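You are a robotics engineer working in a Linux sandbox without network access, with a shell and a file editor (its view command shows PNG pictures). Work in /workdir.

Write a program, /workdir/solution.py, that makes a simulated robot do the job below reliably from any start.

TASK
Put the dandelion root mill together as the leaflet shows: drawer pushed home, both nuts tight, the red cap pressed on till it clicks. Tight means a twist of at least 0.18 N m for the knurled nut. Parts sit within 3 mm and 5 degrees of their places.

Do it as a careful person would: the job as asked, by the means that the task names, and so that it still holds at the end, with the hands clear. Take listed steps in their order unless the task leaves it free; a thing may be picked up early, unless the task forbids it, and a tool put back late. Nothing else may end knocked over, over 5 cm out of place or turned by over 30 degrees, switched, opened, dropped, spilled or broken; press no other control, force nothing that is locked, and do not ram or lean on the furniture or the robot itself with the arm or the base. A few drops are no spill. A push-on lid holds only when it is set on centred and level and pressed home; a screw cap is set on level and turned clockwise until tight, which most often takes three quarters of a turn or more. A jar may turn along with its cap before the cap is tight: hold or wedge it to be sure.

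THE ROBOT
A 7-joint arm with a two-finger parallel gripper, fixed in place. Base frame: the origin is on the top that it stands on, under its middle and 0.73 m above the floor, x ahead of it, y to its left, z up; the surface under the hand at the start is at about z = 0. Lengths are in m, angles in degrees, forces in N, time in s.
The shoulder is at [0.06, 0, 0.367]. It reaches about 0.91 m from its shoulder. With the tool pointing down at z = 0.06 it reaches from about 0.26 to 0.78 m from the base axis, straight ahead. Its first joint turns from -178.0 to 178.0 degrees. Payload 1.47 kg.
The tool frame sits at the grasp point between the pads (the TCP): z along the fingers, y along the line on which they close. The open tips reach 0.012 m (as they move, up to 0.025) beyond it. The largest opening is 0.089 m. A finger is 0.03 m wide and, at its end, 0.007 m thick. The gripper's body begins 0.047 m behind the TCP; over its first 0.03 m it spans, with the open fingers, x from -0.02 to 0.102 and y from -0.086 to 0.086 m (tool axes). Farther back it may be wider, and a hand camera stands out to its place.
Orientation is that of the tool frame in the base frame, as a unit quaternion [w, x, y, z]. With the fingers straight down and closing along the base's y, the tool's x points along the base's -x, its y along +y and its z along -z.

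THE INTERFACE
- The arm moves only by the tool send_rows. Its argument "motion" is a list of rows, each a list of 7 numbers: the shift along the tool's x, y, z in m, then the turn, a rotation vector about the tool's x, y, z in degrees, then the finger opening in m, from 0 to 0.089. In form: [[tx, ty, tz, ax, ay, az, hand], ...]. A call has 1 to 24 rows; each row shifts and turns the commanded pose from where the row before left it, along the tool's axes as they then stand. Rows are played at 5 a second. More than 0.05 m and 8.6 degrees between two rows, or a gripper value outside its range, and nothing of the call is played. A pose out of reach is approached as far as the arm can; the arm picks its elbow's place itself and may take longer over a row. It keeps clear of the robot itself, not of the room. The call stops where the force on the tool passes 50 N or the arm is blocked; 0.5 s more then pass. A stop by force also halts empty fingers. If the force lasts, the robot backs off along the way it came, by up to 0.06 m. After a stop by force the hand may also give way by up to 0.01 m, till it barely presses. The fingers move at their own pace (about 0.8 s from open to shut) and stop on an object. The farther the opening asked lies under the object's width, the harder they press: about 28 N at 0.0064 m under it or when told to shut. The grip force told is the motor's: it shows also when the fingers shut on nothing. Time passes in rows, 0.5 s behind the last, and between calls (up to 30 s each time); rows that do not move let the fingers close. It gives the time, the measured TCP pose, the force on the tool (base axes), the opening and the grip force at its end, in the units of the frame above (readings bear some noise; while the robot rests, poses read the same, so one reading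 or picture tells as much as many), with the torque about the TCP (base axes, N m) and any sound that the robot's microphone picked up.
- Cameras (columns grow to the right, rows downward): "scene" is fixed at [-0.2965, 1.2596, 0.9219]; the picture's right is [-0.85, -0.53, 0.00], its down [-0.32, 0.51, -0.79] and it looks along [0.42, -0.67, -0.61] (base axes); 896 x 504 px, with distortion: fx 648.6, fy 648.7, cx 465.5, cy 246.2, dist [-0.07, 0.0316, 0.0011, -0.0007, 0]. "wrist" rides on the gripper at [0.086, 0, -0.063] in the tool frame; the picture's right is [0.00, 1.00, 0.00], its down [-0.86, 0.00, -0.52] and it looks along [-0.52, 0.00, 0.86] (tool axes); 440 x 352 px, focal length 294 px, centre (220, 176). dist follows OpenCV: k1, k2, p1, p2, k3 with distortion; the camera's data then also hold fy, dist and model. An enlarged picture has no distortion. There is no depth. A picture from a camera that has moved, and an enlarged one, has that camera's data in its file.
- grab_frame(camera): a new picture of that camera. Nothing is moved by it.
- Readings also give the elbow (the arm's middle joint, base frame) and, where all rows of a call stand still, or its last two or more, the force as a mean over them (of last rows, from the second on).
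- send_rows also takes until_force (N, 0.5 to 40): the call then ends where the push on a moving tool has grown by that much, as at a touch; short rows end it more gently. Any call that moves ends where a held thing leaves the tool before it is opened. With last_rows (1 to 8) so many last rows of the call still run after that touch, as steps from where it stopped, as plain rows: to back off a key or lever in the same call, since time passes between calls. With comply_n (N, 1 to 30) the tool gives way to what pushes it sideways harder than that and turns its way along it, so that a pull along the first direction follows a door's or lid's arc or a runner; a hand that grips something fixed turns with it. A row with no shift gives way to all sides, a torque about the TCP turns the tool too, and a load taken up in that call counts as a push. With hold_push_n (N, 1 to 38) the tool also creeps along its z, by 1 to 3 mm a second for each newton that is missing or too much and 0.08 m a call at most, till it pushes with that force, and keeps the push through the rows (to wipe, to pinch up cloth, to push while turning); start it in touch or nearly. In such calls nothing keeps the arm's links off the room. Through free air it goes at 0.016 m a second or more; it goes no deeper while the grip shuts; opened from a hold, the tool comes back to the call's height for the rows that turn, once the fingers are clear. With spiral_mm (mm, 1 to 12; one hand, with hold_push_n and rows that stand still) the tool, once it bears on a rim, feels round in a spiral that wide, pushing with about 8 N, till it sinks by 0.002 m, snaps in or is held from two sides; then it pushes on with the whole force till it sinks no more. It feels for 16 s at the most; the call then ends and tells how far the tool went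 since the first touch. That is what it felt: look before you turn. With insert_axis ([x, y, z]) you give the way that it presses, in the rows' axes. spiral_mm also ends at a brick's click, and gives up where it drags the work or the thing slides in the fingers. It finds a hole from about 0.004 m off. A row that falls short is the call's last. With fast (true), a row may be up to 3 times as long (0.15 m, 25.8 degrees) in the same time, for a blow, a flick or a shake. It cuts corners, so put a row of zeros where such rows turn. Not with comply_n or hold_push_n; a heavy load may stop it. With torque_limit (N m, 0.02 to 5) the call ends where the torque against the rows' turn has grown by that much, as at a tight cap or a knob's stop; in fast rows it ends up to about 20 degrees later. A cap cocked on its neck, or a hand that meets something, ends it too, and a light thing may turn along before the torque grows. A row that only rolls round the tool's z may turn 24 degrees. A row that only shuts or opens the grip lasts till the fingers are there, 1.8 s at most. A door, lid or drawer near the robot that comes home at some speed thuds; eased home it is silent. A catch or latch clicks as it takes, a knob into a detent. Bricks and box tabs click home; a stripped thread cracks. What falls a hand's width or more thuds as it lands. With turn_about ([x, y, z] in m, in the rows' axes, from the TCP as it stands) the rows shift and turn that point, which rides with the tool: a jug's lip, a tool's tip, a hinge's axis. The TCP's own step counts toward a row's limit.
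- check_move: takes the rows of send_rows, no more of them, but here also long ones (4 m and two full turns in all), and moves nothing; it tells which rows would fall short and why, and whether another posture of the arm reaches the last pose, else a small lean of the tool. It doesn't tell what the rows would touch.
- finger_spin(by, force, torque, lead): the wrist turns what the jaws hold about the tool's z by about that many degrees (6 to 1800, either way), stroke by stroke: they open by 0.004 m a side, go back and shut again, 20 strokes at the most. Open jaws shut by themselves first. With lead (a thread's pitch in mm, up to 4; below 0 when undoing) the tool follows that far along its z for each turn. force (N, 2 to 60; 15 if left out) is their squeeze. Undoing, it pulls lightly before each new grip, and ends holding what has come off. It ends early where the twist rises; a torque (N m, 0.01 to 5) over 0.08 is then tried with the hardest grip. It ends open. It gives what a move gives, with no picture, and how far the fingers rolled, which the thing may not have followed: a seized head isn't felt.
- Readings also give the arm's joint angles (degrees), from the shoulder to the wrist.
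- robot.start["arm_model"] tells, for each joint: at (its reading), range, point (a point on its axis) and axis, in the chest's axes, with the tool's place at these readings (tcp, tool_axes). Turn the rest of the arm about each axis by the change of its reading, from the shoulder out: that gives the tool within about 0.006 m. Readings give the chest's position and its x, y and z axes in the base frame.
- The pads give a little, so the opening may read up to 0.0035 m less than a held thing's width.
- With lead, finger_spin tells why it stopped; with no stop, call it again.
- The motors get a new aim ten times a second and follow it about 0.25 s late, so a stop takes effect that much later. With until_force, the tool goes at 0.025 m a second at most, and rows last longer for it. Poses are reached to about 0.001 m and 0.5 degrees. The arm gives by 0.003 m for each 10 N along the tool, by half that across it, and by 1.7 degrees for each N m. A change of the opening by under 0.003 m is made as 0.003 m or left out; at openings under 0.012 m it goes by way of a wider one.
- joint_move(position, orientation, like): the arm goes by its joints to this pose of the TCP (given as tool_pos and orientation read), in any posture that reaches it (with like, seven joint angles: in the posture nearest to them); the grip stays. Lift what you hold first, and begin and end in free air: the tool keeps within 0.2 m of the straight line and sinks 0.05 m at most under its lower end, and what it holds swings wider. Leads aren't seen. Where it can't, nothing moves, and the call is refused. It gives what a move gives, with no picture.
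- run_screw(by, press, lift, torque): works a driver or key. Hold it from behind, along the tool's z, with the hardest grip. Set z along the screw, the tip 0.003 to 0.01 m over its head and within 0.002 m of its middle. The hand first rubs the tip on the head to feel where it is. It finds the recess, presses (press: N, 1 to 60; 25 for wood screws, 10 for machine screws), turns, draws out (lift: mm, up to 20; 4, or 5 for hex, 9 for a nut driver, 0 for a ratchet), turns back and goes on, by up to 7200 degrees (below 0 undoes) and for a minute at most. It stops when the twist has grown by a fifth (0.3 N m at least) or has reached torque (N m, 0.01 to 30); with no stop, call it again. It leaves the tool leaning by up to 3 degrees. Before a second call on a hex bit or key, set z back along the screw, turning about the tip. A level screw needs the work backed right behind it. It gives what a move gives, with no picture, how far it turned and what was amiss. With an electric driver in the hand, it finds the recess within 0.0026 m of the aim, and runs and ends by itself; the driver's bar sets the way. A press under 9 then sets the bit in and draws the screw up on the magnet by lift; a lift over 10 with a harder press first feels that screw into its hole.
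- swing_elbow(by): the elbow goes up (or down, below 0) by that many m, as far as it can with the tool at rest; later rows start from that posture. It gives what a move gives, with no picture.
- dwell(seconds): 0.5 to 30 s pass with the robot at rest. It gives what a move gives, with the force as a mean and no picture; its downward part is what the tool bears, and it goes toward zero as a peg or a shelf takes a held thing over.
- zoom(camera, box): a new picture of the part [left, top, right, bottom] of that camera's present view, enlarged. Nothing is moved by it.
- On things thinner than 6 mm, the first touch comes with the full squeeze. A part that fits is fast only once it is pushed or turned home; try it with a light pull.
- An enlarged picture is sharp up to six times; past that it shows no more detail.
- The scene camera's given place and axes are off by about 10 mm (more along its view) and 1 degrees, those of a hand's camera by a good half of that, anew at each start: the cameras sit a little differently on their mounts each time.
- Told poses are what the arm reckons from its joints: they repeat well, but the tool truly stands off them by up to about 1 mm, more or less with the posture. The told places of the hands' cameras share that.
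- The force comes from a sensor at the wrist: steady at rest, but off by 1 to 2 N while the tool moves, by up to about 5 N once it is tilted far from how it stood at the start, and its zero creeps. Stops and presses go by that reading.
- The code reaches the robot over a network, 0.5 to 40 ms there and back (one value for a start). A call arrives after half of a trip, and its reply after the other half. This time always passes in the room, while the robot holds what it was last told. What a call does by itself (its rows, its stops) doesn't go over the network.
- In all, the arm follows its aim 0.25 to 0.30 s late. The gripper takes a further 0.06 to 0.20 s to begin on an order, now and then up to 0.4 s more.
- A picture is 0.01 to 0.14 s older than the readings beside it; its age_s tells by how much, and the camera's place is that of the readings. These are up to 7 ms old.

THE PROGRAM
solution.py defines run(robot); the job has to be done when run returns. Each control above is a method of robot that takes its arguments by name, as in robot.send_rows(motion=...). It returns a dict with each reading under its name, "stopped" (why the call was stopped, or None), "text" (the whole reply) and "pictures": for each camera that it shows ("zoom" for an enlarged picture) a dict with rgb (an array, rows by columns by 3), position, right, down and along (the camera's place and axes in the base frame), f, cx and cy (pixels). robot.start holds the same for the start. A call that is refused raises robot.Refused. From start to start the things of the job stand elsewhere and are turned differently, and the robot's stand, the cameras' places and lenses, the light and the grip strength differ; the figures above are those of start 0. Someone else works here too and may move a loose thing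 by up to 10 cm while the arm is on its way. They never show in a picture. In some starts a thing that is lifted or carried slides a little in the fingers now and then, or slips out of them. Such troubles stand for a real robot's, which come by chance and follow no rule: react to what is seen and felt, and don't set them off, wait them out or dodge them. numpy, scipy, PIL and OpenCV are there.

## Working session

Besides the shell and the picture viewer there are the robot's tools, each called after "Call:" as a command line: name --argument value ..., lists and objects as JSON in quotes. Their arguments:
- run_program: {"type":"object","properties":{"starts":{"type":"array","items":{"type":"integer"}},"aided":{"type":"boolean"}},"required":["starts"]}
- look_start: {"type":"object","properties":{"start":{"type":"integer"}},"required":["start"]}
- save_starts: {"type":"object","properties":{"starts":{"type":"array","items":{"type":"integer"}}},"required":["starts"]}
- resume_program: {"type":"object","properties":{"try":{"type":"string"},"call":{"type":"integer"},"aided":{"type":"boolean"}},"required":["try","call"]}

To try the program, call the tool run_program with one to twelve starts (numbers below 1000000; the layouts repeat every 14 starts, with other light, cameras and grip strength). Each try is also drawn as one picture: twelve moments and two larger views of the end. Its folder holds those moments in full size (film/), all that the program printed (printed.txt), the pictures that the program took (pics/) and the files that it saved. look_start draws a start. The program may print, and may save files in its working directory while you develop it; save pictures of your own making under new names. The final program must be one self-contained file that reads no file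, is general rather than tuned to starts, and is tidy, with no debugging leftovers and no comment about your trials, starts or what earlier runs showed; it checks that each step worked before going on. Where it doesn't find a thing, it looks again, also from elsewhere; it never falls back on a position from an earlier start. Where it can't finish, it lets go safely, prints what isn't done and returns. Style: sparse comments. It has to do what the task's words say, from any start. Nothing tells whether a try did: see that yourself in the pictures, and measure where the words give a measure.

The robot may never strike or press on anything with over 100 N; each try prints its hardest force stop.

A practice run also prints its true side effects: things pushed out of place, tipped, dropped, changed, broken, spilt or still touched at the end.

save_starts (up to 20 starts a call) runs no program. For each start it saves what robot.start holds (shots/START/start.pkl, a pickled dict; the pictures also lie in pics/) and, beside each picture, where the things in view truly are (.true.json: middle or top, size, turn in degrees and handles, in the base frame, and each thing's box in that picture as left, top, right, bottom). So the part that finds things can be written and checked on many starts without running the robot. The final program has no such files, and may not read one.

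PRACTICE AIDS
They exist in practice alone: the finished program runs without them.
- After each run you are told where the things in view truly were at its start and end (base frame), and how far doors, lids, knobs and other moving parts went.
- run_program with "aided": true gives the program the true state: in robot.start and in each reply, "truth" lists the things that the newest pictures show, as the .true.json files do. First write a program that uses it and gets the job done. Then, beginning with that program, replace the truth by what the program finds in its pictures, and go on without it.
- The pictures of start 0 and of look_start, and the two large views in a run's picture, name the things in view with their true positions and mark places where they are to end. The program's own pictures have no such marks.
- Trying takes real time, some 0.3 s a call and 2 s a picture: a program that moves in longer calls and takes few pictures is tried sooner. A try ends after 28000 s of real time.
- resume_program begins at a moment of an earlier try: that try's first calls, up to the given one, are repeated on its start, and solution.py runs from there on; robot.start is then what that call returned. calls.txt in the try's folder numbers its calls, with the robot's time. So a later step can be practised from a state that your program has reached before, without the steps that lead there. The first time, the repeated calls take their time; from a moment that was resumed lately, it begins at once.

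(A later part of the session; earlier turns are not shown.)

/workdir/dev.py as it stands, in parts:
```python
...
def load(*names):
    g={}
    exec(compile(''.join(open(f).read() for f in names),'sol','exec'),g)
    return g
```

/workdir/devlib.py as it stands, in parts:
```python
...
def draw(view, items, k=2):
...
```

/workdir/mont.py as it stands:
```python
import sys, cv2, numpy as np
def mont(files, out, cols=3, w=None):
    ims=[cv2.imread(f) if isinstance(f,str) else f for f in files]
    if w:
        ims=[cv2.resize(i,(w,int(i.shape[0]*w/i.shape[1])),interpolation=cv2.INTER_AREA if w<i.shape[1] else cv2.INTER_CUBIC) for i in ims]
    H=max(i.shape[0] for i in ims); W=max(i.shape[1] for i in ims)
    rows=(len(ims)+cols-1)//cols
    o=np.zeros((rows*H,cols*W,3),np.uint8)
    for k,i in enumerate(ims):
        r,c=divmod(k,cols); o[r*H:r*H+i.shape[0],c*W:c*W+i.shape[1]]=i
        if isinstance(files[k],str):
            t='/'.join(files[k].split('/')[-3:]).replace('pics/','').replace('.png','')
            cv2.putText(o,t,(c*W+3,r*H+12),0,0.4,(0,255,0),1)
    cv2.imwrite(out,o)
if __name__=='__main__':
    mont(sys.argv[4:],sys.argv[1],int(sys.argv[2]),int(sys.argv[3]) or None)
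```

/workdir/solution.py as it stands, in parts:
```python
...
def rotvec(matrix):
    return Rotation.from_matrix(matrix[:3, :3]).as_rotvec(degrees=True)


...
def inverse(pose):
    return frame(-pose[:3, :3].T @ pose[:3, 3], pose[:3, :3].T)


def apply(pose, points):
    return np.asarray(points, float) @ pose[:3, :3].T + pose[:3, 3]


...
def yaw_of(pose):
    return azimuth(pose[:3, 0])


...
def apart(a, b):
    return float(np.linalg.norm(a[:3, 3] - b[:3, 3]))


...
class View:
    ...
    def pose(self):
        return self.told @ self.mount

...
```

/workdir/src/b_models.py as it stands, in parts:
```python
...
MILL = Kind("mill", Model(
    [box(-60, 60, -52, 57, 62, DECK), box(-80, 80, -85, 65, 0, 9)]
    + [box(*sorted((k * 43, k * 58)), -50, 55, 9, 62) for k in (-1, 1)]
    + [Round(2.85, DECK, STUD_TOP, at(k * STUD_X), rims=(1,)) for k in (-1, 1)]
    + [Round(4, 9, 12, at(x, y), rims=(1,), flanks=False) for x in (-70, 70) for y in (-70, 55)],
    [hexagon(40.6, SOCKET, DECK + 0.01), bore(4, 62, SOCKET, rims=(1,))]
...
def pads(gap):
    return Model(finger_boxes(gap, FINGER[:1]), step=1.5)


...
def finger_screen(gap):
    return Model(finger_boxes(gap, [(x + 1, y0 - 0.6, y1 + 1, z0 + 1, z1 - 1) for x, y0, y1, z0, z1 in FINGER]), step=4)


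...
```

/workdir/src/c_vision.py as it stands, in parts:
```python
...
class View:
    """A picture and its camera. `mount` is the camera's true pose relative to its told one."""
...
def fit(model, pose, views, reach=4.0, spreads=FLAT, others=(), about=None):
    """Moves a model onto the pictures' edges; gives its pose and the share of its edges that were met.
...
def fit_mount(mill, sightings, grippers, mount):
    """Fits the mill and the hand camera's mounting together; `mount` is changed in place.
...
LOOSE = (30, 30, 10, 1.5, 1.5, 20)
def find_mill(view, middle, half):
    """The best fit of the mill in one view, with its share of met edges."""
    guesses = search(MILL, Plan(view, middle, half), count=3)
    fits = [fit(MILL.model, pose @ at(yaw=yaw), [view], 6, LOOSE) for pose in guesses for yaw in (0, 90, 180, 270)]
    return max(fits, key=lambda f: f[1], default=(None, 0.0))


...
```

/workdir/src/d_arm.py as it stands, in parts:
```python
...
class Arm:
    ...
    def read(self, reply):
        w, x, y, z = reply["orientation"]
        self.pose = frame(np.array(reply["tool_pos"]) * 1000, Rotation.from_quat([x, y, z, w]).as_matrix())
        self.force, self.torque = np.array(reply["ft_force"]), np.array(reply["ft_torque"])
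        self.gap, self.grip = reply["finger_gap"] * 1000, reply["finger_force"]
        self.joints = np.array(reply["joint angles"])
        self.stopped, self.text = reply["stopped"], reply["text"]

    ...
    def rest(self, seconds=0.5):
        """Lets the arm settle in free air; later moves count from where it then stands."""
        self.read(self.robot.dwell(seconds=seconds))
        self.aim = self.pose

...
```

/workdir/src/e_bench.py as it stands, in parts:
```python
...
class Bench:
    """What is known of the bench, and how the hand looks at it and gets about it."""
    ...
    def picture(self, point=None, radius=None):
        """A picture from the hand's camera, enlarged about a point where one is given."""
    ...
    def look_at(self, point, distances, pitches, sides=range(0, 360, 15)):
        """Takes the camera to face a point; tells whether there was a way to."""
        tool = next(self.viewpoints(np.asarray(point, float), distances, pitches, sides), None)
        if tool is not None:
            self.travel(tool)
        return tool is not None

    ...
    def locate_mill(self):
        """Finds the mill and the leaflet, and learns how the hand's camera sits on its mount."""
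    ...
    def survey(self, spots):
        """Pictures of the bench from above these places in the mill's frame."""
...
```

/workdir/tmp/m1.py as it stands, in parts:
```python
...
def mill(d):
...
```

```bash
cd /workdir && cat src/d_arm.py src/e_bench.py tmp/x.py devlib.py; cat py
```

```text
# ---------------------------------------------------------------- the arm

OPEN = 89.0


class Kinematics:
    """The arm's chain, solved with the elbow up."""

    def __init__(self, start):
        model = start["arm_model"]
        chest = frame(np.array(start["chest position"]) * 1000)
        self.zero = np.array(model["at"])
        self.points = apply(chest, np.array(model["point"]) * 1000)
        self.axes = unit(model["axis"])
        self.tool = chest @ frame(np.array(model["tcp"]) * 1000, Rotation.from_matrix(np.array(model["tool_axes"]).T).as_matrix())
        self.hub = self.points[0] * (1, 1, 0)

    def forward(self, joints):
        pose, points, axes = np.eye(4), [], []
        turns = Rotation.from_rotvec(self.axes * (joints - self.zero)[:, None], degrees=True).as_matrix()
        for point, axis, turn in zip(self.points, self.axes, turns):
            points.append(apply(pose, point))
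            axes.append(pose[:3, :3] @ axis)
            pose = pose @ frame(point - turn @ point, turn)
        return pose @ self.tool, np.array(points), np.array(axes)

    def bearing(self, point):
        return azimuth(point - self.hub)

    def roll(self, pose):
        """About what the last joint reads at this pose."""
        return wrap(self.bearing(pose[:3, 3]) - azimuth(np.cross(UP, pose[:3, 1])))

    def solve(self, pose):
        """Joint angles for a pose, or None where they would lie near a limit."""
        joints = np.array([self.bearing(pose[:3, 3]), 20.0, 0, 105, 0, 55, self.roll(pose)])
        free = [0, 1, 3, 4, 5, 6]
        for _ in range(25):
            tool, points, axes = self.forward(joints)
            error = np.r_[pose[:3, 3] - tool[:3, 3], np.radians(rotvec(pose @ inverse(tool))) * 300]
            if np.abs(error).max() < 0.5:
                usable = 36 < joints[3] < 165 and -80 < joints[5] < 150 and abs(joints[6]) < 150
                return joints if usable and joints[1] < 110 and abs(joints[4]) < 80 else None
            jacobian = np.c_[np.cross(axes, tool[:3, 3] - points), axes * 300][free].T
            step = np.degrees(np.linalg.solve(jacobian.T @ jacobian + 30 * np.eye(6), jacobian.T @ error))
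            joints[free] += step * min(1.0, 25 / np.abs(step).max())
        return None


class Arm:
    """Turns poses in the base frame into the robot's rows and keeps its last readings."""

    def __init__(self, robot):
        self.robot = robot
        self.chain = Kinematics(robot.start)
        self.opening = OPEN
        self.read(robot.start)
        self.aim = self.pose

    def read(self, reply):
        w, x, y, z = reply["orientation"]
        self.pose = frame(np.array(reply["tool_pos"]) * 1000, Rotation.from_quat([x, y, z, w]).as_matrix())
        self.force, self.torque = np.array(reply["ft_force"]), np.array(reply["ft_torque"])
        self.gap, self.grip = reply["finger_gap"] * 1000, reply["finger_force"]
        self.joints = np.array(reply["joint angles"])
        self.stopped, self.text = reply["stopped"], reply["text"]

    def follow(self, poses, step=40.0, turn=8.0, **options):
        """Goes through the poses in straight lines; tells whether it got to the end without a stop."""
        rows, last = [], self.aim
        for pose in poses:
            way, swing = pose[:3, 3] - last[:3, 3], rotvec(inverse(last) @ pose)
            count = int(np.ceil(max(np.linalg.norm(way) / step, np.linalg.norm(swing) / turn, 1e-6)))
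            for k in range(count):
                axes = last[:3, :3] @ rotation(swing * k / count)
                rows.append([*(way @ axes / count / 1000), *(swing / count)])
            last = pose
        for k in range(0, len(rows), 24):
            self.send(rows[k:k + 24], **options)
            if self.stopped:
                return False
        arrived = apart(self.pose, last) < 5 and np.linalg.norm(rotvec(inverse(last) @ self.pose)) < 3
        self.aim = last if arrived else self.pose
        return arrived

    def send(self, rows, **options):
        motion = [[float(v) for v in (*row, self.opening / 1000)] for row in rows]
        self.read(self.robot.send_rows(motion=motion, **options))
        if self.stopped or "hold_push_n" in options or "comply_n" in options:
            self.aim = self.pose

    def move(self, pose, **options):
        return self.follow([pose], **options)

    def rest(self, seconds=0.5):
        """Lets the arm settle in free air; later moves count from where it then stands."""
        self.read(self.robot.dwell(seconds=seconds))
        self.aim = self.pose

    def fingers(self, opening):
        self.opening = float(np.clip(opening, 0, OPEN))
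        self.send([[0] * 6])

    def swing(self, pose):
        """Goes to a pose in free air by the joints, into the elbow-up posture."""
        x, y, z, w = Rotation.from_matrix(pose[:3, :3]).as_quat()
        self.read(self.robot.joint_move(position=[float(v) for v in pose[:3, 3] / 1000],
                                        orientation=[float(v) for v in (w, x, y, z)],
                                        like=[float(v) for v in self.chain.solve(pose)]))
        self.aim = self.pose

    def arc(self, start, end):
        """Poses from start to end round the arm's foot, such that the last joint stays in its range."""
        ends = []
        for pose in (start, end):
            out = pose[:3, 3] - self.chain.hub
            bearing, roll = self.chain.bearing(pose[:3, 3]), self.chain.roll(pose)
            lean = rotvec(inverse(tool_down(pose[:3, 3], bearing - roll)) @ pose)
            ends.append(np.r_[np.hypot(out[0], out[1]), out[2], bearing, roll, lean])
        turned = abs((ends[1] - ends[0])[2] - (ends[1] - ends[0])[3])
        count = int(max(apart(start, end) / 36, turned / 7, np.linalg.norm((ends[1] - ends[0])[4:]) / 7)) + 1
        return [tool_down(self.chain.hub + heading(v[2]) * v[0] + UP * v[1], v[2] - v[3]) @ frame(turn=v[4:])
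                for v in np.linspace(*ends, count + 1)[1:]]


# ---------------------------------------------------------------- seeing and moving about the bench

class Trouble(Exception):
    """A step went wrong in a way that another try may mend."""


class Thing:
    def __init__(self, kind, pose=None):
        self.kind, self.pose, self.fitted = kind, pose, False
        self.model = kind.model

    @property
    def middle(self):
        return apply(self.pose, self.model.middle)


class Bench:
    """What is known of the bench, and how the hand looks at it and gets about it."""

    def __init__(self, robot):
        self.robot, self.arm = robot, Arm(robot)
        self.lens = inverse(self.arm.pose) @ View(robot.start["pictures"]["wrist"]).told
        self.sensor = View(robot.start["pictures"]["wrist"])
        self.mount = np.eye(4)
        self.fixtures = [(STAND, np.eye(4))]
        self.mill = Thing(MILL)
        self.things = [self.mill]
        self.held, self.hold = None, None
        self.colour = None

    def bodies(self, but=()):
        """The models and poses of all things whose place is known."""
        return [(t.model, t.pose) for t in self.things if t.pose is not None and t not in but]

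    def picture(self, point=None, radius=None):
        """A picture from the hand's camera, enlarged about a point where one is given."""
        if point is None:
            picture = self.robot.grab_frame(camera="wrist")["pictures"]["wrist"]
        else:
            camera, size = self.arm.pose @ self.lens @ self.mount, self.sensor.size
            span = radius * self.sensor.f / np.linalg.norm(point - camera[:3, 3])
            half = size / 2 * np.clip(2 * span / size[1], 1 / 6, 0.99)
            centre = np.clip(self.sensor.project(point, camera), half, size - half)
            window = [float(v) for v in (*(centre - half), *(centre + half))]
            picture = self.robot.zoom(camera="wrist", box=window)["pictures"]["zoom"]
        return View(picture, self.mount, [(finger_screen(round(self.arm.gap)), self.arm.pose)])

    def room(self, tool, gap, but=(), hold=None):
        """The least distance from the hand, and from what it holds, to anything above the bench."""
        moving = [(hand(round(gap)), tool)]
        if hold is not None:
            moving.append((hold[0].model, tool @ hold[1]))
            but = [*but, hold[0]]
        return min(clearance(*m, *o) for m in moving for o in self.fixtures + self.bodies(but))

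    def travel(self, goal):
        """Goes up, across and down to a pose, low over everything in between."""
        arm, gap = self.arm, max(self.arm.gap, self.arm.opening)
        hold = None if self.held is None else (self.held, self.hold)
        lowest = hand(round(gap)).cloud if hold is None else np.vstack([hand(round(gap)).cloud, apply(self.hold, self.held.model.cloud)])
        tall = [t.pose[:2, 3] for t in self.things if t.kind is SPINDLE and t.pose is not None and not t.fitted and t is not self.held]
        path, lifts = [arm.aim] + arm.arc(arm.aim, goal), []
        for pose in path:
            floor = 150 if hold is None or any(np.linalg.norm(pose[:2, 3] - p) < 190 for p in tall) else 60
            lift = max(0.0, floor - apply(pose, lowest)[:, 2].min())
            while lift < 330 and self.room(raised(pose, lift), gap, hold=hold) < 14:
                lift += 15
            lifts.append(lift)
        heights = [pose[2, 3] + lift for pose, lift in zip(path, lifts)]
        path = [raised(pose, max(heights[max(0, k - 1):k + 2]) - pose[2, 3]) for k, pose in enumerate(path)]
        if not arm.follow(path + [goal]):
            raise Trouble(f"the arm didn't get where it was sent ({arm.stopped})")
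        arm.rest()

    def viewpoints(self, point, distances, pitches, sides=range(0, 360, 15)):
        """Free, reachable tool poses with the point in the middle of the picture; the handiest come first."""
        bearing, roll = self.arm.chain.bearing(point), self.arm.chain.roll(self.arm.aim)
        sides = sorted(sides, key=lambda side: abs(wrap(bearing - side) - roll))
        for distance in distances:
            for pitch in pitches:
                for side in sides:
                    tool = tool_down((0, 0, 0), side, pitch)
                    tool = shifted(tool, point - apply(tool @ self.lens, (0, 0, distance)))
                    if self.arm.chain.solve(tool) is not None and self.room(tool, self.arm.opening) > 25:
                        yield tool

    def look_at(self, point, distances, pitches, sides=range(0, 360, 15)):
        """Takes the camera to face a point; tells whether there was a way to."""
        tool = next(self.viewpoints(np.asarray(point, float), distances, pitches, sides), None)
        if tool is not None:
            self.travel(tool)
        return tool is not None

    def straighten(self):
        """Brings the elbow back up where it has wandered to one side."""
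        arm = self.arm
        if abs(arm.joints[2]) > 25:
            out = arm.aim[:3, 3] - arm.chain.hub
            bearing, roll = azimuth(out), np.clip(arm.joints[6], -120, 120)
            high = tool_down(arm.chain.hub + heading(bearing) * np.clip(np.hypot(*out[:2]), 330, 480) + UP * 340, bearing - roll)
            if arm.aim[2, 3] < 300:
                arm.follow([raised(arm.aim, 200 - min(200, arm.aim[2, 3])), frame(high[:3, 3], arm.aim[:3, :3])])
            arm.swing(high)

    def locate_mill(self):
        """Finds the mill and the leaflet, and learns how the hand's camera sits on its mount."""
        scene = View(self.robot.start["pictures"]["scene"])
        rough, share = find_mill(scene, (350, 0), 650)
        self.straighten()
        leaflet = find_leaflet(scene, rough[:3, 3])
        self.mill.pose = at(*rough[:2, 3], 0, yaw_of(rough))
        offset = inverse(self.mill.pose) @ leaflet
        self.place_leaflet(leaflet)
        sightings, grippers = [], []
        bearing = self.arm.chain.bearing(rough[:3, 3])
        rolls = (125, 40, -40, -125) if self.arm.joints[6] > 0 else (-125, -40, 40, 125)
        for roll, distance, pitch in zip(rolls, (270, 250, 310, 270), (0, -25, 10, -10)):
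            top = apply(self.mill.pose, (0, 0, 70))
            if not self.look_at(top, (distance, 330, 400), (pitch, 0), [bearing - roll + k for k in (0, -15, 15)]):
                continue
            view = self.picture()
            pose, share = find_mill(view, top, 150)
            if share > 0.4:
                sightings.append((view, pose))
                grippers.append((View(view.picture, self.mount), pads(self.arm.gap), self.arm.pose))
                self.mill.pose = at(*pose[:2, 3], 0, yaw_of(pose))
        self.mill.pose, share = fit_mount(self.mill.pose, sightings, grippers, self.mount)
        self.place_leaflet(self.mill.pose @ offset)

    def place_leaflet(self, pose):
        self.leaflet = pose
        self.fixtures[1:] = [(BEHIND_LEAFLET, pose), (WALL, pose)]

    def survey(self, spots):
        """Pictures of the bench from above these places in the mill's frame."""
        views = []
        for spot in spots:
            if self.look_at(apply(self.mill.pose, (*spot, 0)), (430, 380, 480), (-25, -15, 0, 15)):
                views.append(self.picture())
        return views

import pickle
np.set_printoptions(precision=2,suppress=True,linewidth=200)
def run(robot):
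    b=Bench(robot); log=[]
    orig=b.picture
    def pic(*a):
        v=orig(*a); log.append(dict(pic=dict(v.picture),pose=b.arm.pose,gap=b.arm.gap,q=b.arm.joints)); return v
    b.picture=pic
    try:
        b.locate_mill()
        print('mill',b.mill.pose[:3,3],yaw_of(b.mill.pose),'mount',b.mount[:3,3],rotvec(b.mount),'leaflet',(inverse(b.mill.pose)@b.leaflet)[:3,3],yaw_of(inverse(b.mill.pose)@b.leaflet))
        b.arm.fingers(0)
        spots=[(-220,-150),(-200,100),(30,40),(30,-170),(290,-120)]
        if b.arm.chain.bearing(apply(b.mill.pose,(0,0,0)))>999: spots=spots[::-1]
        vs=b.survey(spots)
        print(len(vs),[l['q'][[2,6]].tolist() for l in log])
    finally:
        pickle.dump(dict(log=log,mount=b.mount,mill=b.mill.pose,leaflet=b.leaflet),open('log.pkl','wb'))
import pickle, cv2, numpy as np, glob, json, time, sys
for _f in ['src/a_geom.py','src/b_models.py','src/c_vision.py']:
    try: exec(compile(open('/workdir/'+_f).read(),_f,'exec'))
    except FileNotFoundError: pass
from mont import mont
np.set_printoptions(precision=2,suppress=True,linewidth=200)
def draw(view, items, k=2):
    im=np.clip(view.image-20,0,255).astype(np.uint8)[:,:,::-1]
    im=cv2.resize(im,None,fx=k,fy=k,interpolation=cv2.INTER_CUBIC)
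    for model,pose in items:
        t=Trace(view,model,pose,[o for o in items if o[0] is not model])
        if len(t.points)<2: continue
        t.match(pose,0.6)
        for p,ok in zip(view.project(apply(pose,t.points)),t.agrees(pose)):
            cv2.circle(im,tuple(np.round(((p+.5)*k-.5)*8).astype(int)),8,(0,255,0) if ok else (255,0,255),-1,cv2.LINE_AA,3)
    return im
def fitdims(make, dims, pose, views, free, mount=None, reach=(3,3,2,1.2,.8,.6,.6), freedom=FLAT):
    """fit model dimensions: match at fixed correspondences via nearest model point shift"""
    dims=dict(dims)
    from scipy.spatial import cKDTree
    for r in reach:
        m=make(dims)
        tr=[t for t in (Trace(v,m,pose) for v in views) if len(t.points)>5]
        for t in tr: t.match(pose,r)
        shifts=[]
        for key in free:
            d2=dict(dims); d2[key]+=0.01; m2=make(d2); row=[]
            for t in tr:
                e=apply(inverse(pose),t.view.eye)
                P=np.vstack([s.edges(e,m.step)[0] for s in m2.solids]+[s.edges(None,m.step)[0] for s in m2.holes])
                dd,i=cKDTree(P).query(t.points); row.append((P[i]-t.points)/0.01*(dd<0.05)[:,None])
            shifts.append(row)
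        base=[t.points.copy() for t in tr]
        def res(d):
            out=[]
            for j,t in enumerate(tr):
                t.points=base[j]+sum(d[12+k]*shifts[k][j] for k in range(len(free)))
                out.append(t.errors(pose@frame(d[:3],d[3:6]),t.view.pose@frame(d[6:9],d[9:12])))
            return np.concatenate(out)
        x=solve(res,tr,np.zeros(12+len(free)),list(freedom)+([5,5,5,1,1,1] if mount is not None else [1e-4]*6)+[2]*len(free))
        pose=pose@frame(x[:3],x[3:6])
        if mount is not None: mount[:]=mount@frame(x[6:9],x[9:12])
        for k,key in enumerate(free): dims[key]+=x[12+k]
    print({k:round(float(v),2) for k,v in dims.items()}, pose[:3,3], rotvec(pose))
    return dims,pose

def start(i): return pickle.load(open(f'shots/{i}/start.pkl','rb'))
#!/bin/bash
cd /workdir; PYTHONPATH=$PYTHONPATH:/workdir OMP_NUM_THREADS=1 OPENBLAS_NUM_THREADS=1 exec python3 "$@"
```

```bash
cd /workdir && ls runs shots/0 start0 start0/pics; cat shots/0/pics/000_scene.true.json | head -c 3500; ls runs/006_start0 runs/006_start0/pics; cat runs/006_start0/calls.txt | head -40
```

```text
runs:
001_start0
003_start4
004_start0
005_start0
006_start0
006_start3

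shots/0:
pics
start.pkl

start0:
pics

start0/pics:
000_scene.json
000_scene.png
000_wrist.json
000_wrist.png
{"time_s": 0.0, "things": [{"name": "grounds drawer", "centre": [0.231, 0.592, 0.024], "size": [0.1, 0.118, 0.048], "yaw": 56.0, "tilt": 0, "foot_top_z": [0.0, 0.048], "box": [383, 318, 449, 385]}, {"name": "ring burr", "centre": [0.293, 0.183, 0.011], "size": [0.04, 0.046, 0.021], "yaw": 175.0, "tilt": 0, "foot_top_z": [0.0, 0.021], "box": [484, 224, 504, 242]}, {"name": "burr spindle", "centre": [0.494, 0.381, 0.073], "size": [0.025, 0.025, 0.121], "yaw": -105.0, "tilt": 0, "foot_top_z": [0.012, 0.133], "box": [368, 206, 381, 251]}, {"name": "mill hopper", "centre": [0.486, 0.571, 0.023], "size": [0.06, 0.058, 0.046], "yaw": -77.0, "tilt": 0, "foot_top_z": [0.0, 0.046], "box": [305, 278, 335, 313]}, {"name": "bearing bridge", "centre": [0.397, 0.141, 0.01], "size": [0.12, 0.022, 0.02], "yaw": -107.0, "tilt": 0, "foot_top_z": [0.0, 0.02], "box": [444, 202, 486, 226]}, {"name": "spacer collar", "centre": [0.268, 0.701, 0.008], "size": [0.02, 0.02, 0.016], "yaw": -103.0, "tilt": 0, "foot_top_z": [0.0, 0.016], "box": [359, 377, 371, 392]}, {"name": "mill crank", "centre": [0.192, 0.334, 0.017], "size": [0.101, 0.024, 0.034], "yaw": 146.0, "tilt": 0, "foot_top_z": [0.0, 0.034], "box": [485, 268, 514, 301]}, {"name": "knurled nut", "centre": [0.203, 0.099, 0.008], "size": [0.026, 0.026, 0.015], "yaw": -96.0, "tilt": 0, "foot_top_z": [0.0, 0.015], "box": [538, 222, 550, 232]}, {"name": "knurled nut", "centre": [0.289, 0.113, 0.008], "size": [0.026, 0.026, 0.015], "yaw": 96.0, "tilt": 0, "foot_top_z": [0.0, 0.015], "box": [504, 214, 515, 224]}, {"name": "spindle cap", "centre": [0.357, 0.721, 0.009], "size": [0.018, 0.018, 0.017], "yaw": 24.0, "tilt": 0, "foot_top_z":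 [0.0, 0.017], "box": [316, 367, 326, 379]}]}runs/006_start0:
calls.txt
film
film.png
log.pkl
pics
printed.txt
solution.py

runs/006_start0/pics:
000_scene.json
000_scene.png
000_wrist.json
000_wrist.png
004_wrist.json
004_wrist.png
008_wrist.json
008_wrist.png
012_wrist.json
012_wrist.png
016_wrist.json
016_wrist.png
021_wrist.json
021_wrist.png
025_wrist.json
025_wrist.png
028_wrist.json
028_wrist.png
032_wrist.json
032_wrist.png
035_wrist.json
035_wrist.png
1 18.5 s send_rows
2 19.5 s dwell
3 19.5 s grab_frame
4 24.5 s send_rows
5 25.5 s dwell
6 25.5 s grab_frame
7 31.3 s send_rows
8 32.3 s dwell
9 32.3 s grab_frame
10 38.4 s send_rows
11 39.4 s dwell
12 39.4 s grab_frame
13 44.7 s send_rows
14 47.4 s send_rows
15 48.5 s dwell
16 48.5 s grab_frame
17 51.0 s send_rows
18 52.0 s dwell
19 52.0 s grab_frame
20 54.4 s send_rows
21 55.4 s dwell
22 55.4 s grab_frame
23 57.5 s send_rows
24 58.5 s dwell
25 58.5 s grab_frame
26 61.1 s send_rows
27 62.1 s dwell
28 62.1 s grab_frame
```

View /workdir/start0/pics/000_scene.png

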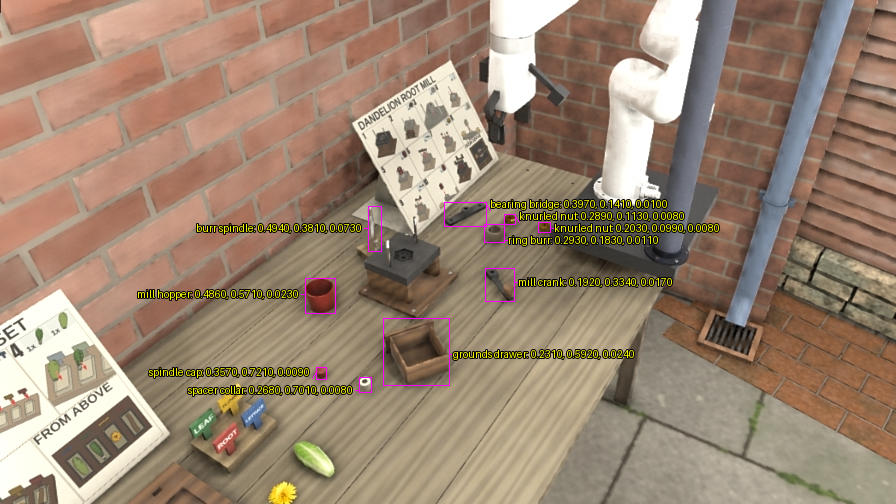

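```bash
cd /workdir && python3 mont.py tmp/m.png 3 440 runs/006_start0/pics/004_wrist.png runs/006_start0/pics/008_wrist.png runs/006_start0/pics/012_wrist.png runs/006_start0/pics/016_wrist.png runs/006_start3/pics/0{0,1}[0-9]_wrist.png 2>&1 | tail -1; ls runs/006_start3/pics/*.png runs/004_start0/pics/*.png | tr '\n' ' '
```

```text
runs/004_start0/pics/000_scene.png runs/004_start0/pics/000_wrist.png runs/004_start0/pics/004_wrist.png runs/004_start0/pics/005_zoom.png runs/004_start0/pics/010_wrist.png runs/004_start0/pics/011_zoom.png runs/004_start0/pics/015_wrist.png runs/004_start0/pics/016_zoom.png runs/004_start0/pics/021_wrist.png runs/004_start0/pics/022_zoom.png runs/004_start0/pics/026_wrist.png runs/004_start0/pics/027_zoom.png runs/004_start0/pics/032_wrist.png runs/004_start0/pics/033_zoom.png runs/004_start0/pics/038_wrist.png runs/004_start0/pics/039_zoom.png runs/004_start0/pics/043_wrist.png runs/004_start0/pics/044_zoom.png runs/004_start0/pics/049_wrist.png runs/004_start0/pics/050_zoom.png runs/004_start0/pics/054_wrist.png runs/004_start0/pics/055_zoom.png runs/004_start0/pics/060_zoom.png runs/004_start0/pics/065_zoom.png runs/004_start0/pics/069_zoom.png runs/004_start0/pics/074_zoom.png runs/004_start0/pics/078_zoom.png runs/004_start0/pics/083_zoom.png runs/004_start0/pics/087_zoom.png runs/004_start0/pics/092_zoom.png runs/004_start0/pics/096_zoom.png runs/004_start0/pics/101_zoom.png runs/004_start0/pics/105_zoom.png runs/004_start0/pics/110_zoom.png runs/004_start0/pics/115_zoom.png runs/004_start0/pics/119_zoom.png runs/004_start0/pics/124_zoom.png runs/004_start0/pics/128_zoom.png runs/004_start0/pics/133_zoom.png runs/004_start0/pics/138_zoom.png runs/004_start0/pics/142_zoom.png runs/004_start0/pics/147_zoom.png runs/004_start0/pics/152_zoom.png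 runs/004_start0/pics/156_zoom.png runs/004_start0/pics/161_zoom.png runs/004_start0/pics/165_zoom.png runs/004_start0/pics/170_zoom.png runs/004_start0/pics/175_zoom.png runs/004_start0/pics/179_zoom.png runs/006_start3/pics/000_scene.png runs/006_start3/pics/000_wrist.png runs/006_start3/pics/006_wrist.png runs/006_start3/pics/010_wrist.png runs/006_start3/pics/014_wrist.png runs/006_start3/pics/018_wrist.png runs/006_start3/pics/023_wrist.png runs/006_start3/pics/027_wrist.png runs/006_start3/pics/030_wrist.png runs/006_start3/pics/034_wrist.png runs/006_start3/pics/037_wrist.png 
```

View /workdir/tmp/m.png

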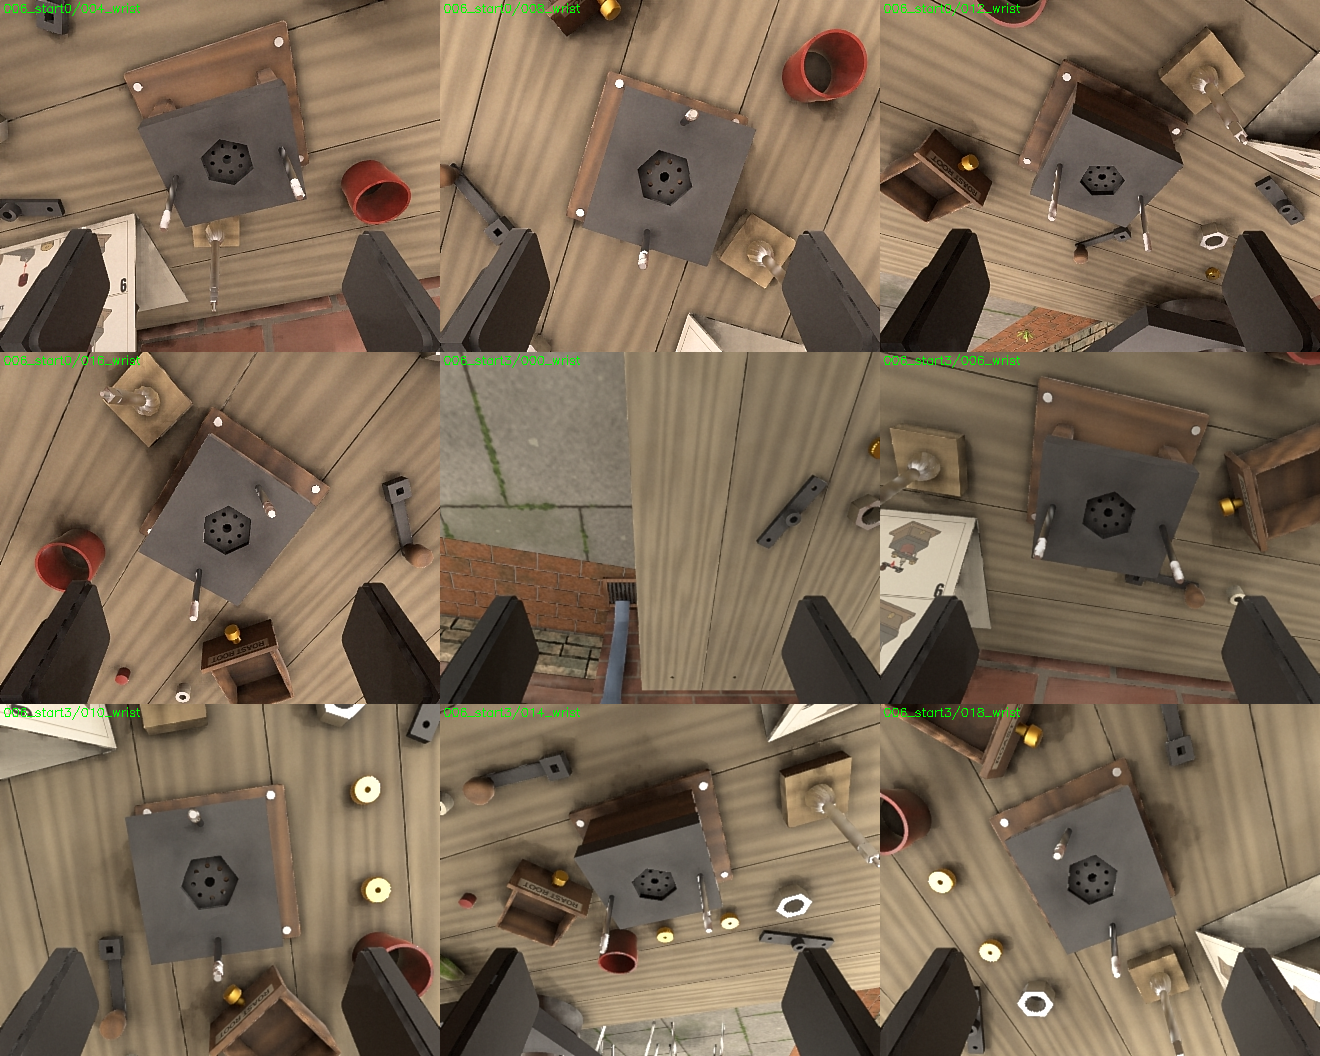

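```bash
cd /workdir && cat > build.sh <<'EOF'
#!/bin/bash
# ./build.sh [extra files appended]
cd /workdir; cat src/*.py "$@" > solution.py; python3 -m py_compile solution.py && wc -l solution.py
EOF
chmod +x build.sh
python3 - <<'EOF'
import re
p='/workdir/src/d_arm.py'; s=open(p).read()
s=s.replace('''    def fingers(self, opening):''','''    def lift_elbow(self):
        if abs(self.joints[2]) > 20:
            self.read(self.robot.swing_elbow(by=0.3))

    def fingers(self, opening):''')
open(p,'w').write(s)
p='/workdir/src/e_bench.py'; s=open(p).read()
s=s.replace('''({arm.stopped})")
        arm.rest()''','''({arm.stopped})")
        arm.lift_elbow()
        arm.rest()''')
open(p,'w').write(s)
EOF
cat > tmp/x.py <<'EOF'

import pickle
np.set_printoptions(precision=2,suppress=True,linewidth=200)
def run(robot):
    b=Bench(robot); log=[]
    orig=b.picture
    def pic(*a):
        v=orig(*a); log.append(dict(pic=dict(v.picture),pose=b.arm.pose,gap=b.arm.gap,q=b.arm.joints)); return v
    b.picture=pic
    le=b.arm.lift_elbow
    def le2():
        q=b.arm.joints; p=b.arm.pose; le()
        if abs(q[2])>20: print('elbow',q,b.arm.joints,apart(p,b.arm.pose),b.arm.text[:150])
    b.arm.lift_elbow=le2
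    try:
        b.locate_mill()
        print('mill',b.mill.pose[:3,3],yaw_of(b.mill.pose),'mount',b.mount[:3,3],rotvec(b.mount),'leaflet',(inverse(b.mill.pose)@b.leaflet)[:3,3],yaw_of(inverse(b.mill.pose)@b.leaflet))
        b.arm.fingers(0)
        spots=[(-220,-150),(-200,100),(30,40),(30,-170),(290,-120)]
        vs=b.survey(spots)
        print(len(vs),[l['q'][[2,6]].tolist() for l in log])
        p=apply(b.mill.pose,(0,-50,35))
        for k in (0,-25,25):
            if b.look_at(p,(220,260,300),(25,15,5),[yaw_of(b.mill.pose)-90+k]): b.picture(p,70)
    finally:
        pickle.dump(dict(log=log,mount=b.mount,mill=b.mill.pose,leaflet=b.leaflet),open('log.pkl','wb'))
EOF
./build.sh tmp/x.py
```

```text
912 solution.py
```

Call:
run_program --starts '[0,1]'

```text
start 0: the program ran to its end; ended at 80 s after 42 calls; force stops 0; side effects: none; picture: runs/007_start0/film.png
truly, at the start (base frame, m): grounds drawer middle [0.231, 0.592, 0.024], turned 56.0 degrees; ring burr middle [0.293, 0.183, 0.011], turned 175.0 degrees; burr spindle middle [0.494, 0.381, 0.073], turned -105.0 degrees; mill hopper middle [0.486, 0.571, 0.023], turned -77.0 degrees; bearing bridge middle [0.397, 0.141, 0.01], turned -107.0 degrees; spacer collar middle [0.268, 0.701, 0.008], turned -103.0 degrees; mill crank middle [0.192, 0.334, 0.017], turned 146.0 degrees; knurled nut middle [0.203, 0.099, 0.008], turned -96.0 degrees; knurled nut middle [0.289, 0.113, 0.008], turned 96.0 degrees; spindle cap middle [0.357, 0.721, 0.009], turned 24.0 degrees
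truly, at the end (base frame, m): grounds drawer middle [0.231, 0.592, 0.024], turned 56.0 degrees; ring burr middle [0.293, 0.183, 0.011], turned 175.0 degrees; burr spindle middle [0.494, 0.381, 0.073], turned -105.0 degrees; mill hopper middle [0.486, 0.571, 0.023], turned -77.0 degrees; bearing bridge middle [0.397, 0.141, 0.01], turned -107.0 degrees; spacer collar middle [0.268, 0.701, 0.008], turned -103.0 degrees; mill crank middle [0.192, 0.334, 0.017], turned 146.0 degrees; knurled nut middle [0.203, 0.099, 0.008], turned -96.0 degrees; knurled nut middle [0.289, 0.113, 0.008], turned 96.0 degrees; spindle cap middle [0.357, 0.721, 0.009], turned 24.0 degrees; spindle holder middle [0.494, 0.381, 0.01], turned -105.0 degrees; mill leaflet middle [0.55, 0.075, 0.133], turned -89.0 degrees
elbow [ 86.   21.6 -35.2 107.5   3.7  58.  108.2] [ 70.2  18.8 -17.4 107.4  -4.1  58.1 113.6] 0.5385164807133829 clock: 36.9
tool_pos: [0.3906, 0.4094, 0.245]
orientation: [0.04, 0.872, -0.481, 0.074]
ft_force: [0.1, -0.1, -0.1]
ft_torque: [0.0, -0.01, -0.01]
fin
mill [373.33 429.1   -1.54] -90.36045108610844 mount [-3.01  5.29  2.81] [-0.02  0.24 -0.19] leaflet [367.59  93.16  -0.65] 1.1240700210020176
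5 [[5.3, -103.0], [4.6, -89.5], [-13.7, 15.6], [-17.5, 113.5], [-7.4, 99.1], [-2.3, 53.0], [-6.8, 71.9], [8.1, 80.7], [1.3, 96.4]]
elbow [120.9  25.4 -46.8 134.7 -16.9  22.7 -86. ] [113.4  22.6 -40.  134.2 -25.7  24.1 -79.6] 0.7141428428542484 clock: 69.6
tool_pos: [0.2456, 0.4319, 0.1359]
orientation: [0.218, 0.006, 0.976, 0.001]
ft_force: [0.2, 0.0, 0.0]
ft_torque: [0.04, 0.02, -0.02]
fing
elbow [109.5  32.5 -35.8 117.2  -9.1  41.5 -70.2] [102.8  30.3 -28.7 116.8 -15.4  42.5 -66. ] 1.8681541692269392 clock: 73.7
tool_pos: [0.2525, 0.4652, 0.1357]
orientation: [0.211, 0.213, 0.953, -0.046]
ft_force: [0.2, 0.0, 0.0]
ft_torque: [0.02, -0.02, -0.02]
fi
elbow [ 98.6  13.7 -34.4 144.4 -57.9  10.3 -82.4] [ 98.6  13.6 -34.3 144.4 -57.9  10.4 -82.5] 0.5196152422706609 clock: 78.5
tool_pos: [0.2506, 0.3969, 0.1349]
orientation: [0.211, -0.209, 0.954, 0.043]
ft_force: [0.2, 0.0, 0.0]
ft_torque: [0.05, 0.03, -0.02]
fin

start 1: the program ran to its end; ended at 73 s after 40 calls; force stops 0; side effects: none; picture: runs/007_start1/film.png
truly, at the start (base frame, m): grounds drawer middle [0.369, 0.299, 0.024], turned -109.0 degrees; ring burr middle [0.697, -0.23, 0.011], turned 21.0 degrees; burr spindle middle [0.628, 0.07, 0.073], turned -40.0 degrees; mill hopper middle [0.337, 0.011, 0.023], turned -75.0 degrees; bearing bridge middle [0.711, -0.062, 0.01], turned -50.0 degrees; spacer collar middle [0.467, 0.17, 0.008], turned 42.0 degrees; mill crank middle [0.526, -0.263, 0.017], turned -32.0 degrees; knurled nut middle [0.38, -0.057, 0.008], turned -6.0 degrees; knurled nut middle [0.604, -0.358, 0.008], turned 124.0 degrees; spindle cap middle [0.423, -0.097, 0.009], turned 25.0 degrees; flower sign middle [0.24, 0.347, 0.038], turned -45.0 degrees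; lettuce sign middle [0.201, 0.307, 0.038], turned -45.0 degrees; spindle holder middle [0.628, 0.07, 0.01], turned -40.0 degrees; leaf sign middle [0.198, 0.389, 0.038], turned -45.0 degrees; sign holder middle [0.199, 0.348, 0.01], turned -45.0 degrees; root sign middle [0.158, 0.349, 0.038], turned -45.0 degrees
truly, at the end (base frame, m): grounds drawer middle [0.369, 0.299, 0.024], turned -109.0 degrees; ring burr middle [0.697, -0.23, 0.011], turned 21.0 degrees; burr spindle middle [0.628, 0.07, 0.073], turned -40.0 degrees; mill hopper middle [0.337, 0.011, 0.023], turned -75.0 degrees; bearing bridge middle [0.711, -0.062, 0.01], turned -50.0 degrees; spacer collar middle [0.467, 0.17, 0.008], turned 42.0 degrees; mill crank middle [0.526, -0.263, 0.017], turned -32.0 degrees; knurled nut middle [0.38, -0.057, 0.008], turned -6.0 degrees; knurled nut middle [0.604, -0.358, 0.008], turned 124.0 degrees; spindle cap middle [0.423, -0.097, 0.009], turned 25.0 degrees; spindle holder middle [0.628, 0.07, 0.01], turned -40.0 degrees; mill leaflet middle [0.891, -0.054, 0.133], turned -45.0 degrees
elbow [ 24.4  10.2 -26.  119.4  -6.1  54.8 113.1] [ 24.4  10.3 -26.  119.4  -6.   54.8 113. ] 0.2449489742783329 clock: 37.4
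tool_pos: [0.5357, -0.0362, 0.2458]
orientation: [-0.072, -0.566, 0.82, -0.049]
ft_force: [0.2, 0.1, -0.1]
ft_torque: [-0.02, 0.04, -0.01]
mill [525.27   2.01   0.66] -44.028463576727376 mount [-10.16   3.64  21.56] [-0.16  0.68 -1.06] leaflet [297.44 130.76 -15.23] 0.322169580314478
elbow [ 19.1  -8.6 -25.2 125.  -27.2  75.4 124.7] [ 19.1  -8.6 -25.2 125.  -27.2  75.4 124.6] 0.17320508075692712 clock: 57.0
tool_pos: [0.4317, -0.1373, 0.3345]
orientation: [-0.186, -0.486, 0.847, -0.11]
ft_force: [0.3, 0.1, -0.1]
ft_torque: [-0.01, 0.05, -0.02]
elbow [ -4.1  48.7 -26.5  50.9  -5.1  87.1  97.4] [ -4.   48.6 -26.6  51.1  -5.1  87.   97.4] 0.7348469228349117 clock: 61.4
tool_pos: [0.6533, -0.2809, 0.3337]
orientation: [-0.187, -0.489, 0.845, -0.107]
ft_force: [0.2, -0.1, 0.0]
ft_torque: [0.01, 0.03, -0.02]
5 [[-2.8, -135.0], [-8.0, -93.3], [-12.3, 14.3], [-26.0, 113.0], [-2.8, 132.9], [-1.1, 123.4], [-18.1, 119.1], [-25.2, 124.6], [-26.6, 97.4]]
```

```bash
cd /workdir && cat > tmp/c1.py <<'EOF'
from devlib import *
L=pickle.load(open(sys.argv[1]+'/log.pkl','rb'))
ims=[]
for l in L['log'][:4]:
    v=View(l['pic'],None,[(finger_screen(89),l['pose'])])
    pose,share=find_mill(v,L['mill'][:3,3],150)
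    print(pose[:3,3],rotvec(pose),share)
    v=View(l['pic'],L['mount'])
    ims.append(draw(v,[(MILL.model,L['mill']),(pads(l['gap']),l['pose'])],1.5))
cv2.imwrite('tmp/m.png',np.vstack([np.hstack(ims[:2]),np.hstack(ims[2:])]))
EOF
./py tmp/c1.py runs/007_start1
```

```text
[519.13  17.2   17.17] [  0.37  -0.18 -45.11] 0.8094089264173703
[540.36  -0.23  11.18] [ -0.69  -1.77 -44.97] 0.47191011235955055
[541.39 -12.73  17.16] [  6.69   0.14 136.01] 0.45846817691477887
[514.97  -6.41  20.14] [ -0.11   0.06 -45.21] 0.7866666666666666
```

View /workdir/tmp/m.png

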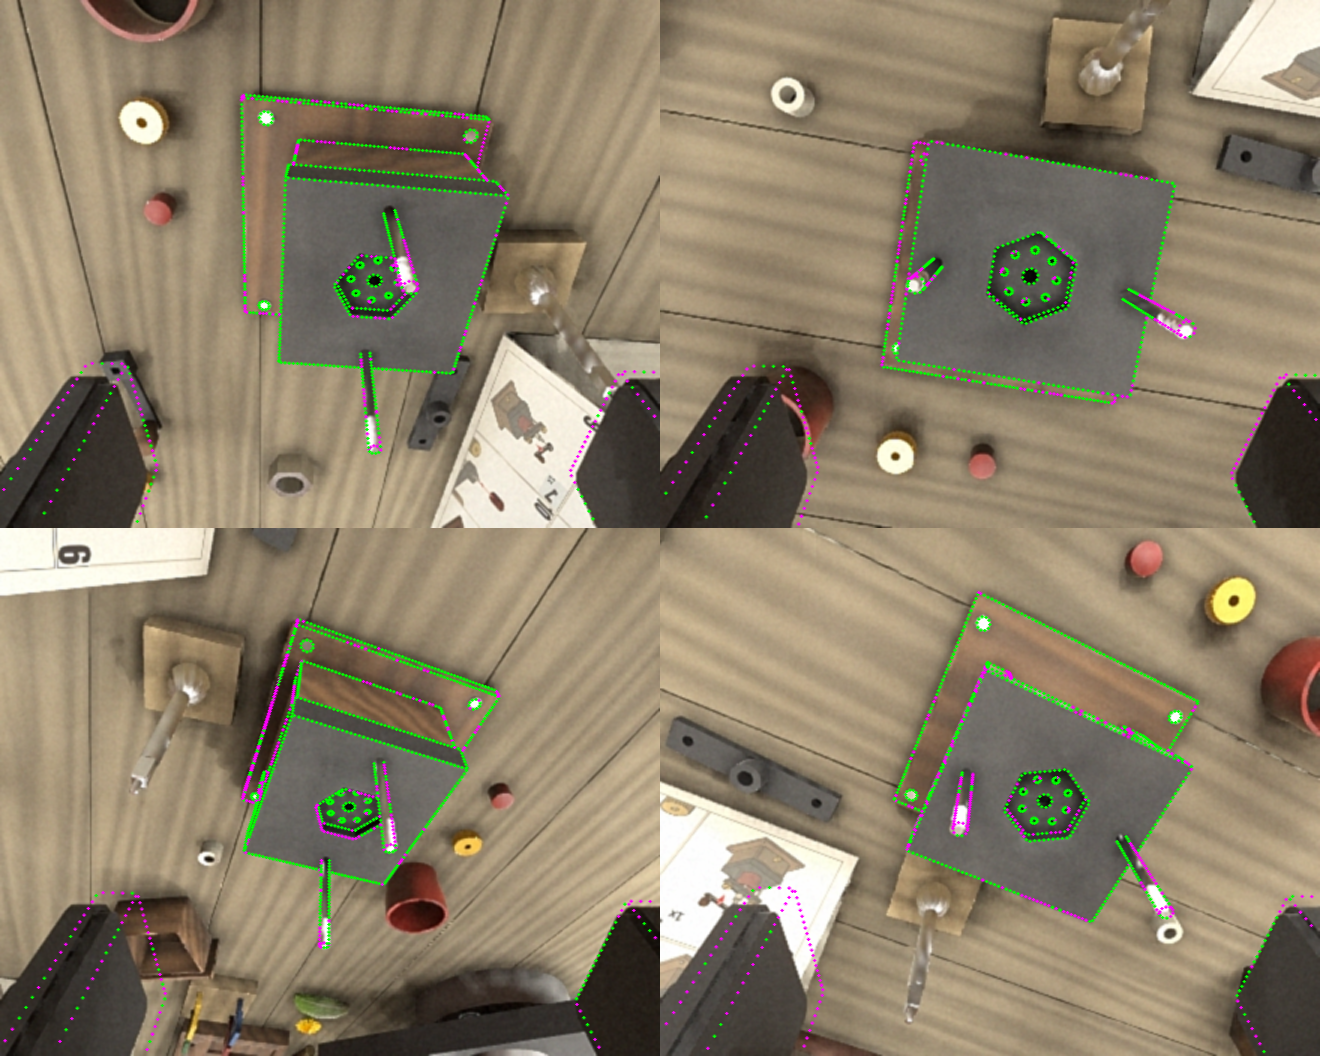

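```bash
cd /workdir && cat > tmp/c2.py <<'EOF'
from devlib import *
L=pickle.load(open(sys.argv[1]+'/log.pkl','rb'))
print({k:v for k,v in L['log'][0]['pic'].items() if k!='rgb'})
mill=L['mill']; mount=L['mount'].copy()
views=[View(l['pic'],mount,[(finger_screen(89),l['pose'])]) for l in L['log'][:4]]
for v in views:
    p,s=fit(MILL.model,mill,[v],3,LOOSE); d=inverse(mill)@p
    print(d[:3,3],rotvec(d),s)
for it in range(3):
    sight=[(v,fit(MILL.model,mill,[v],3,LOOSE)[0]) for v in views]
    mill,s=fit_mount(mill,sight,[],mount)
    print(mill[:3,3],yaw_of(mill),mount[:3,3],rotvec(mount),s)
for l in L['log'][:4]:
    v=View(l['pic'],mount)
    p,s=fit(pads(l['gap']),l['pose'],[v],5,(10,10,10,1e-4,1e-4,1e-4)); d=inverse(l['pose'])@p
    print('pads',d[:3,3],rotvec(d),s,l['gap'])
EOF
./py tmp/c2.py runs/007_start1; ./py tmp/c2.py runs/007_start0
```

```text
{'position': array([0.4 , 0.09, 0.3 ]), 'right': array([ 0.65,  0.76, -0.  ]), 'down': array([ 0.65, -0.55,  0.52]), 'along': array([ 0.39, -0.33, -0.86]), 'f': 293.8, 'cx': 220.0, 'cy': 176.0, 'age_s': 0.089}
[-0.12  0.59  0.34] [ 0.44 -0.18  0.17] 0.8069963811821471
[0.67 0.27 0.6 ] [ 0.32 -0.7   0.01] 0.8084415584415584
[-0.24 -0.05  0.11] [0.04 0.37 0.06] 0.7239324726911619
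[ 0.23 -0.1   1.13] [-0.08  0.31  0.05] 0.7854545454545454
[525.51   2.08  -0.13] -45.023573817917054 [-6.66  3.04 22.48] [-0.13 -0.06 -0.2 ] 0.7659444613976197
[525.51   2.08  -0.21] -45.02201324140748 [-6.64  3.06 22.55] [-0.12 -0.06 -0.2 ] 0.7650289899298138
[525.51   2.08  -0.22] -45.02161984301661 [-6.65  3.06 22.56] [-0.11 -0.06 -0.2 ] 0.7646520146520146
pads [ 0.76  0.7  -1.19] [-0. -0.  0.] 0.6847826086956522 88.8
pads [ 0.27  0.51 -0.84] [ 0.  0. -0.] 0.6881720430107527 88.8
pads [ 0.44 -0.87 -1.49] [0. 0. 0.] 0.8064516129032258 88.8
pads [ 0.14 -0.66 -1.46] [-0. -0.  0.] 0.6956521739130435 88.8
{'position': array([0.25, 0.46, 0.3 ]), 'right': array([0.3 , 0.95, 0.  ]), 'down': array([ 0.81, -0.25,  0.52]), 'along': array([ 0.5 , -0.15, -0.85]), 'f': 293.8, 'cx': 220.0, 'cy': 176.0, 'age_s': 0.045}
[-0.16 -0.19 -0.17] [-0.18  0.17 -0.04] 0.7710982658959538
[-0.16  0.35 -0.01] [ 0.07  0.3  -0.04] 0.8225308641975309
[-0.14 -0.53 -0.87] [ 0.14 -0.03  0.11] 0.7704918032786885
[0.16 0.29 0.17] [ 0.29 -0.07  0.07] 0.7643467643467643
[373.28 429.07  -1.74] -89.85962014415146 [-3.97  4.02  2.81] [-0.28  0.45 -0.65] 0.7663360560093349
[373.28 429.07  -1.76] -89.85846511757632 [-3.96  4.03  2.83] [-0.28  0.45 -0.65] 0.7664041994750657
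[373.28 429.07  -1.76] -89.86809162547526 [-3.95  4.03  2.82] [-0.28  0.45 -0.64] 0.7657526254375729
pads [-0.51 -1.18  0.39] [ 0. -0. -0.] 0.6777777777777778 88.7
pads [-0.48 -0.47 -0.88] [-0. -0.  0.] 0.47752808988764045 88.7
pads [0.24 1.19 0.21] [-0.  0.  0.] 0.6795580110497238 88.7
pads [ 2.15 -0.28  0.57] [ 0. -0. -0.] 0.6312849162011173 88.7
```

```bash
cd /workdir && cat > tmp/c3.py <<'EOF'
from devlib import *
ims=[]
for r in ('runs/007_start0','runs/007_start1'):
    L=pickle.load(open(r+'/log.pkl','rb'))
    for l in L['log'][9:11]:
        v=View(l['pic'],L['mount'])
        p,s=fit(MILL.model,L['mill'],[v],4,LOOSE)
        ims.append(draw(v,[(MILL.model,p)],1.4))
print(len(ims))
while len(ims)<4: ims.append(ims[-1]*0)
cv2.imwrite('tmp/m.png',np.vstack([np.hstack(ims[:2]),np.hstack(ims[2:])]))
EOF
./py tmp/c3.py
```

```text
4
```

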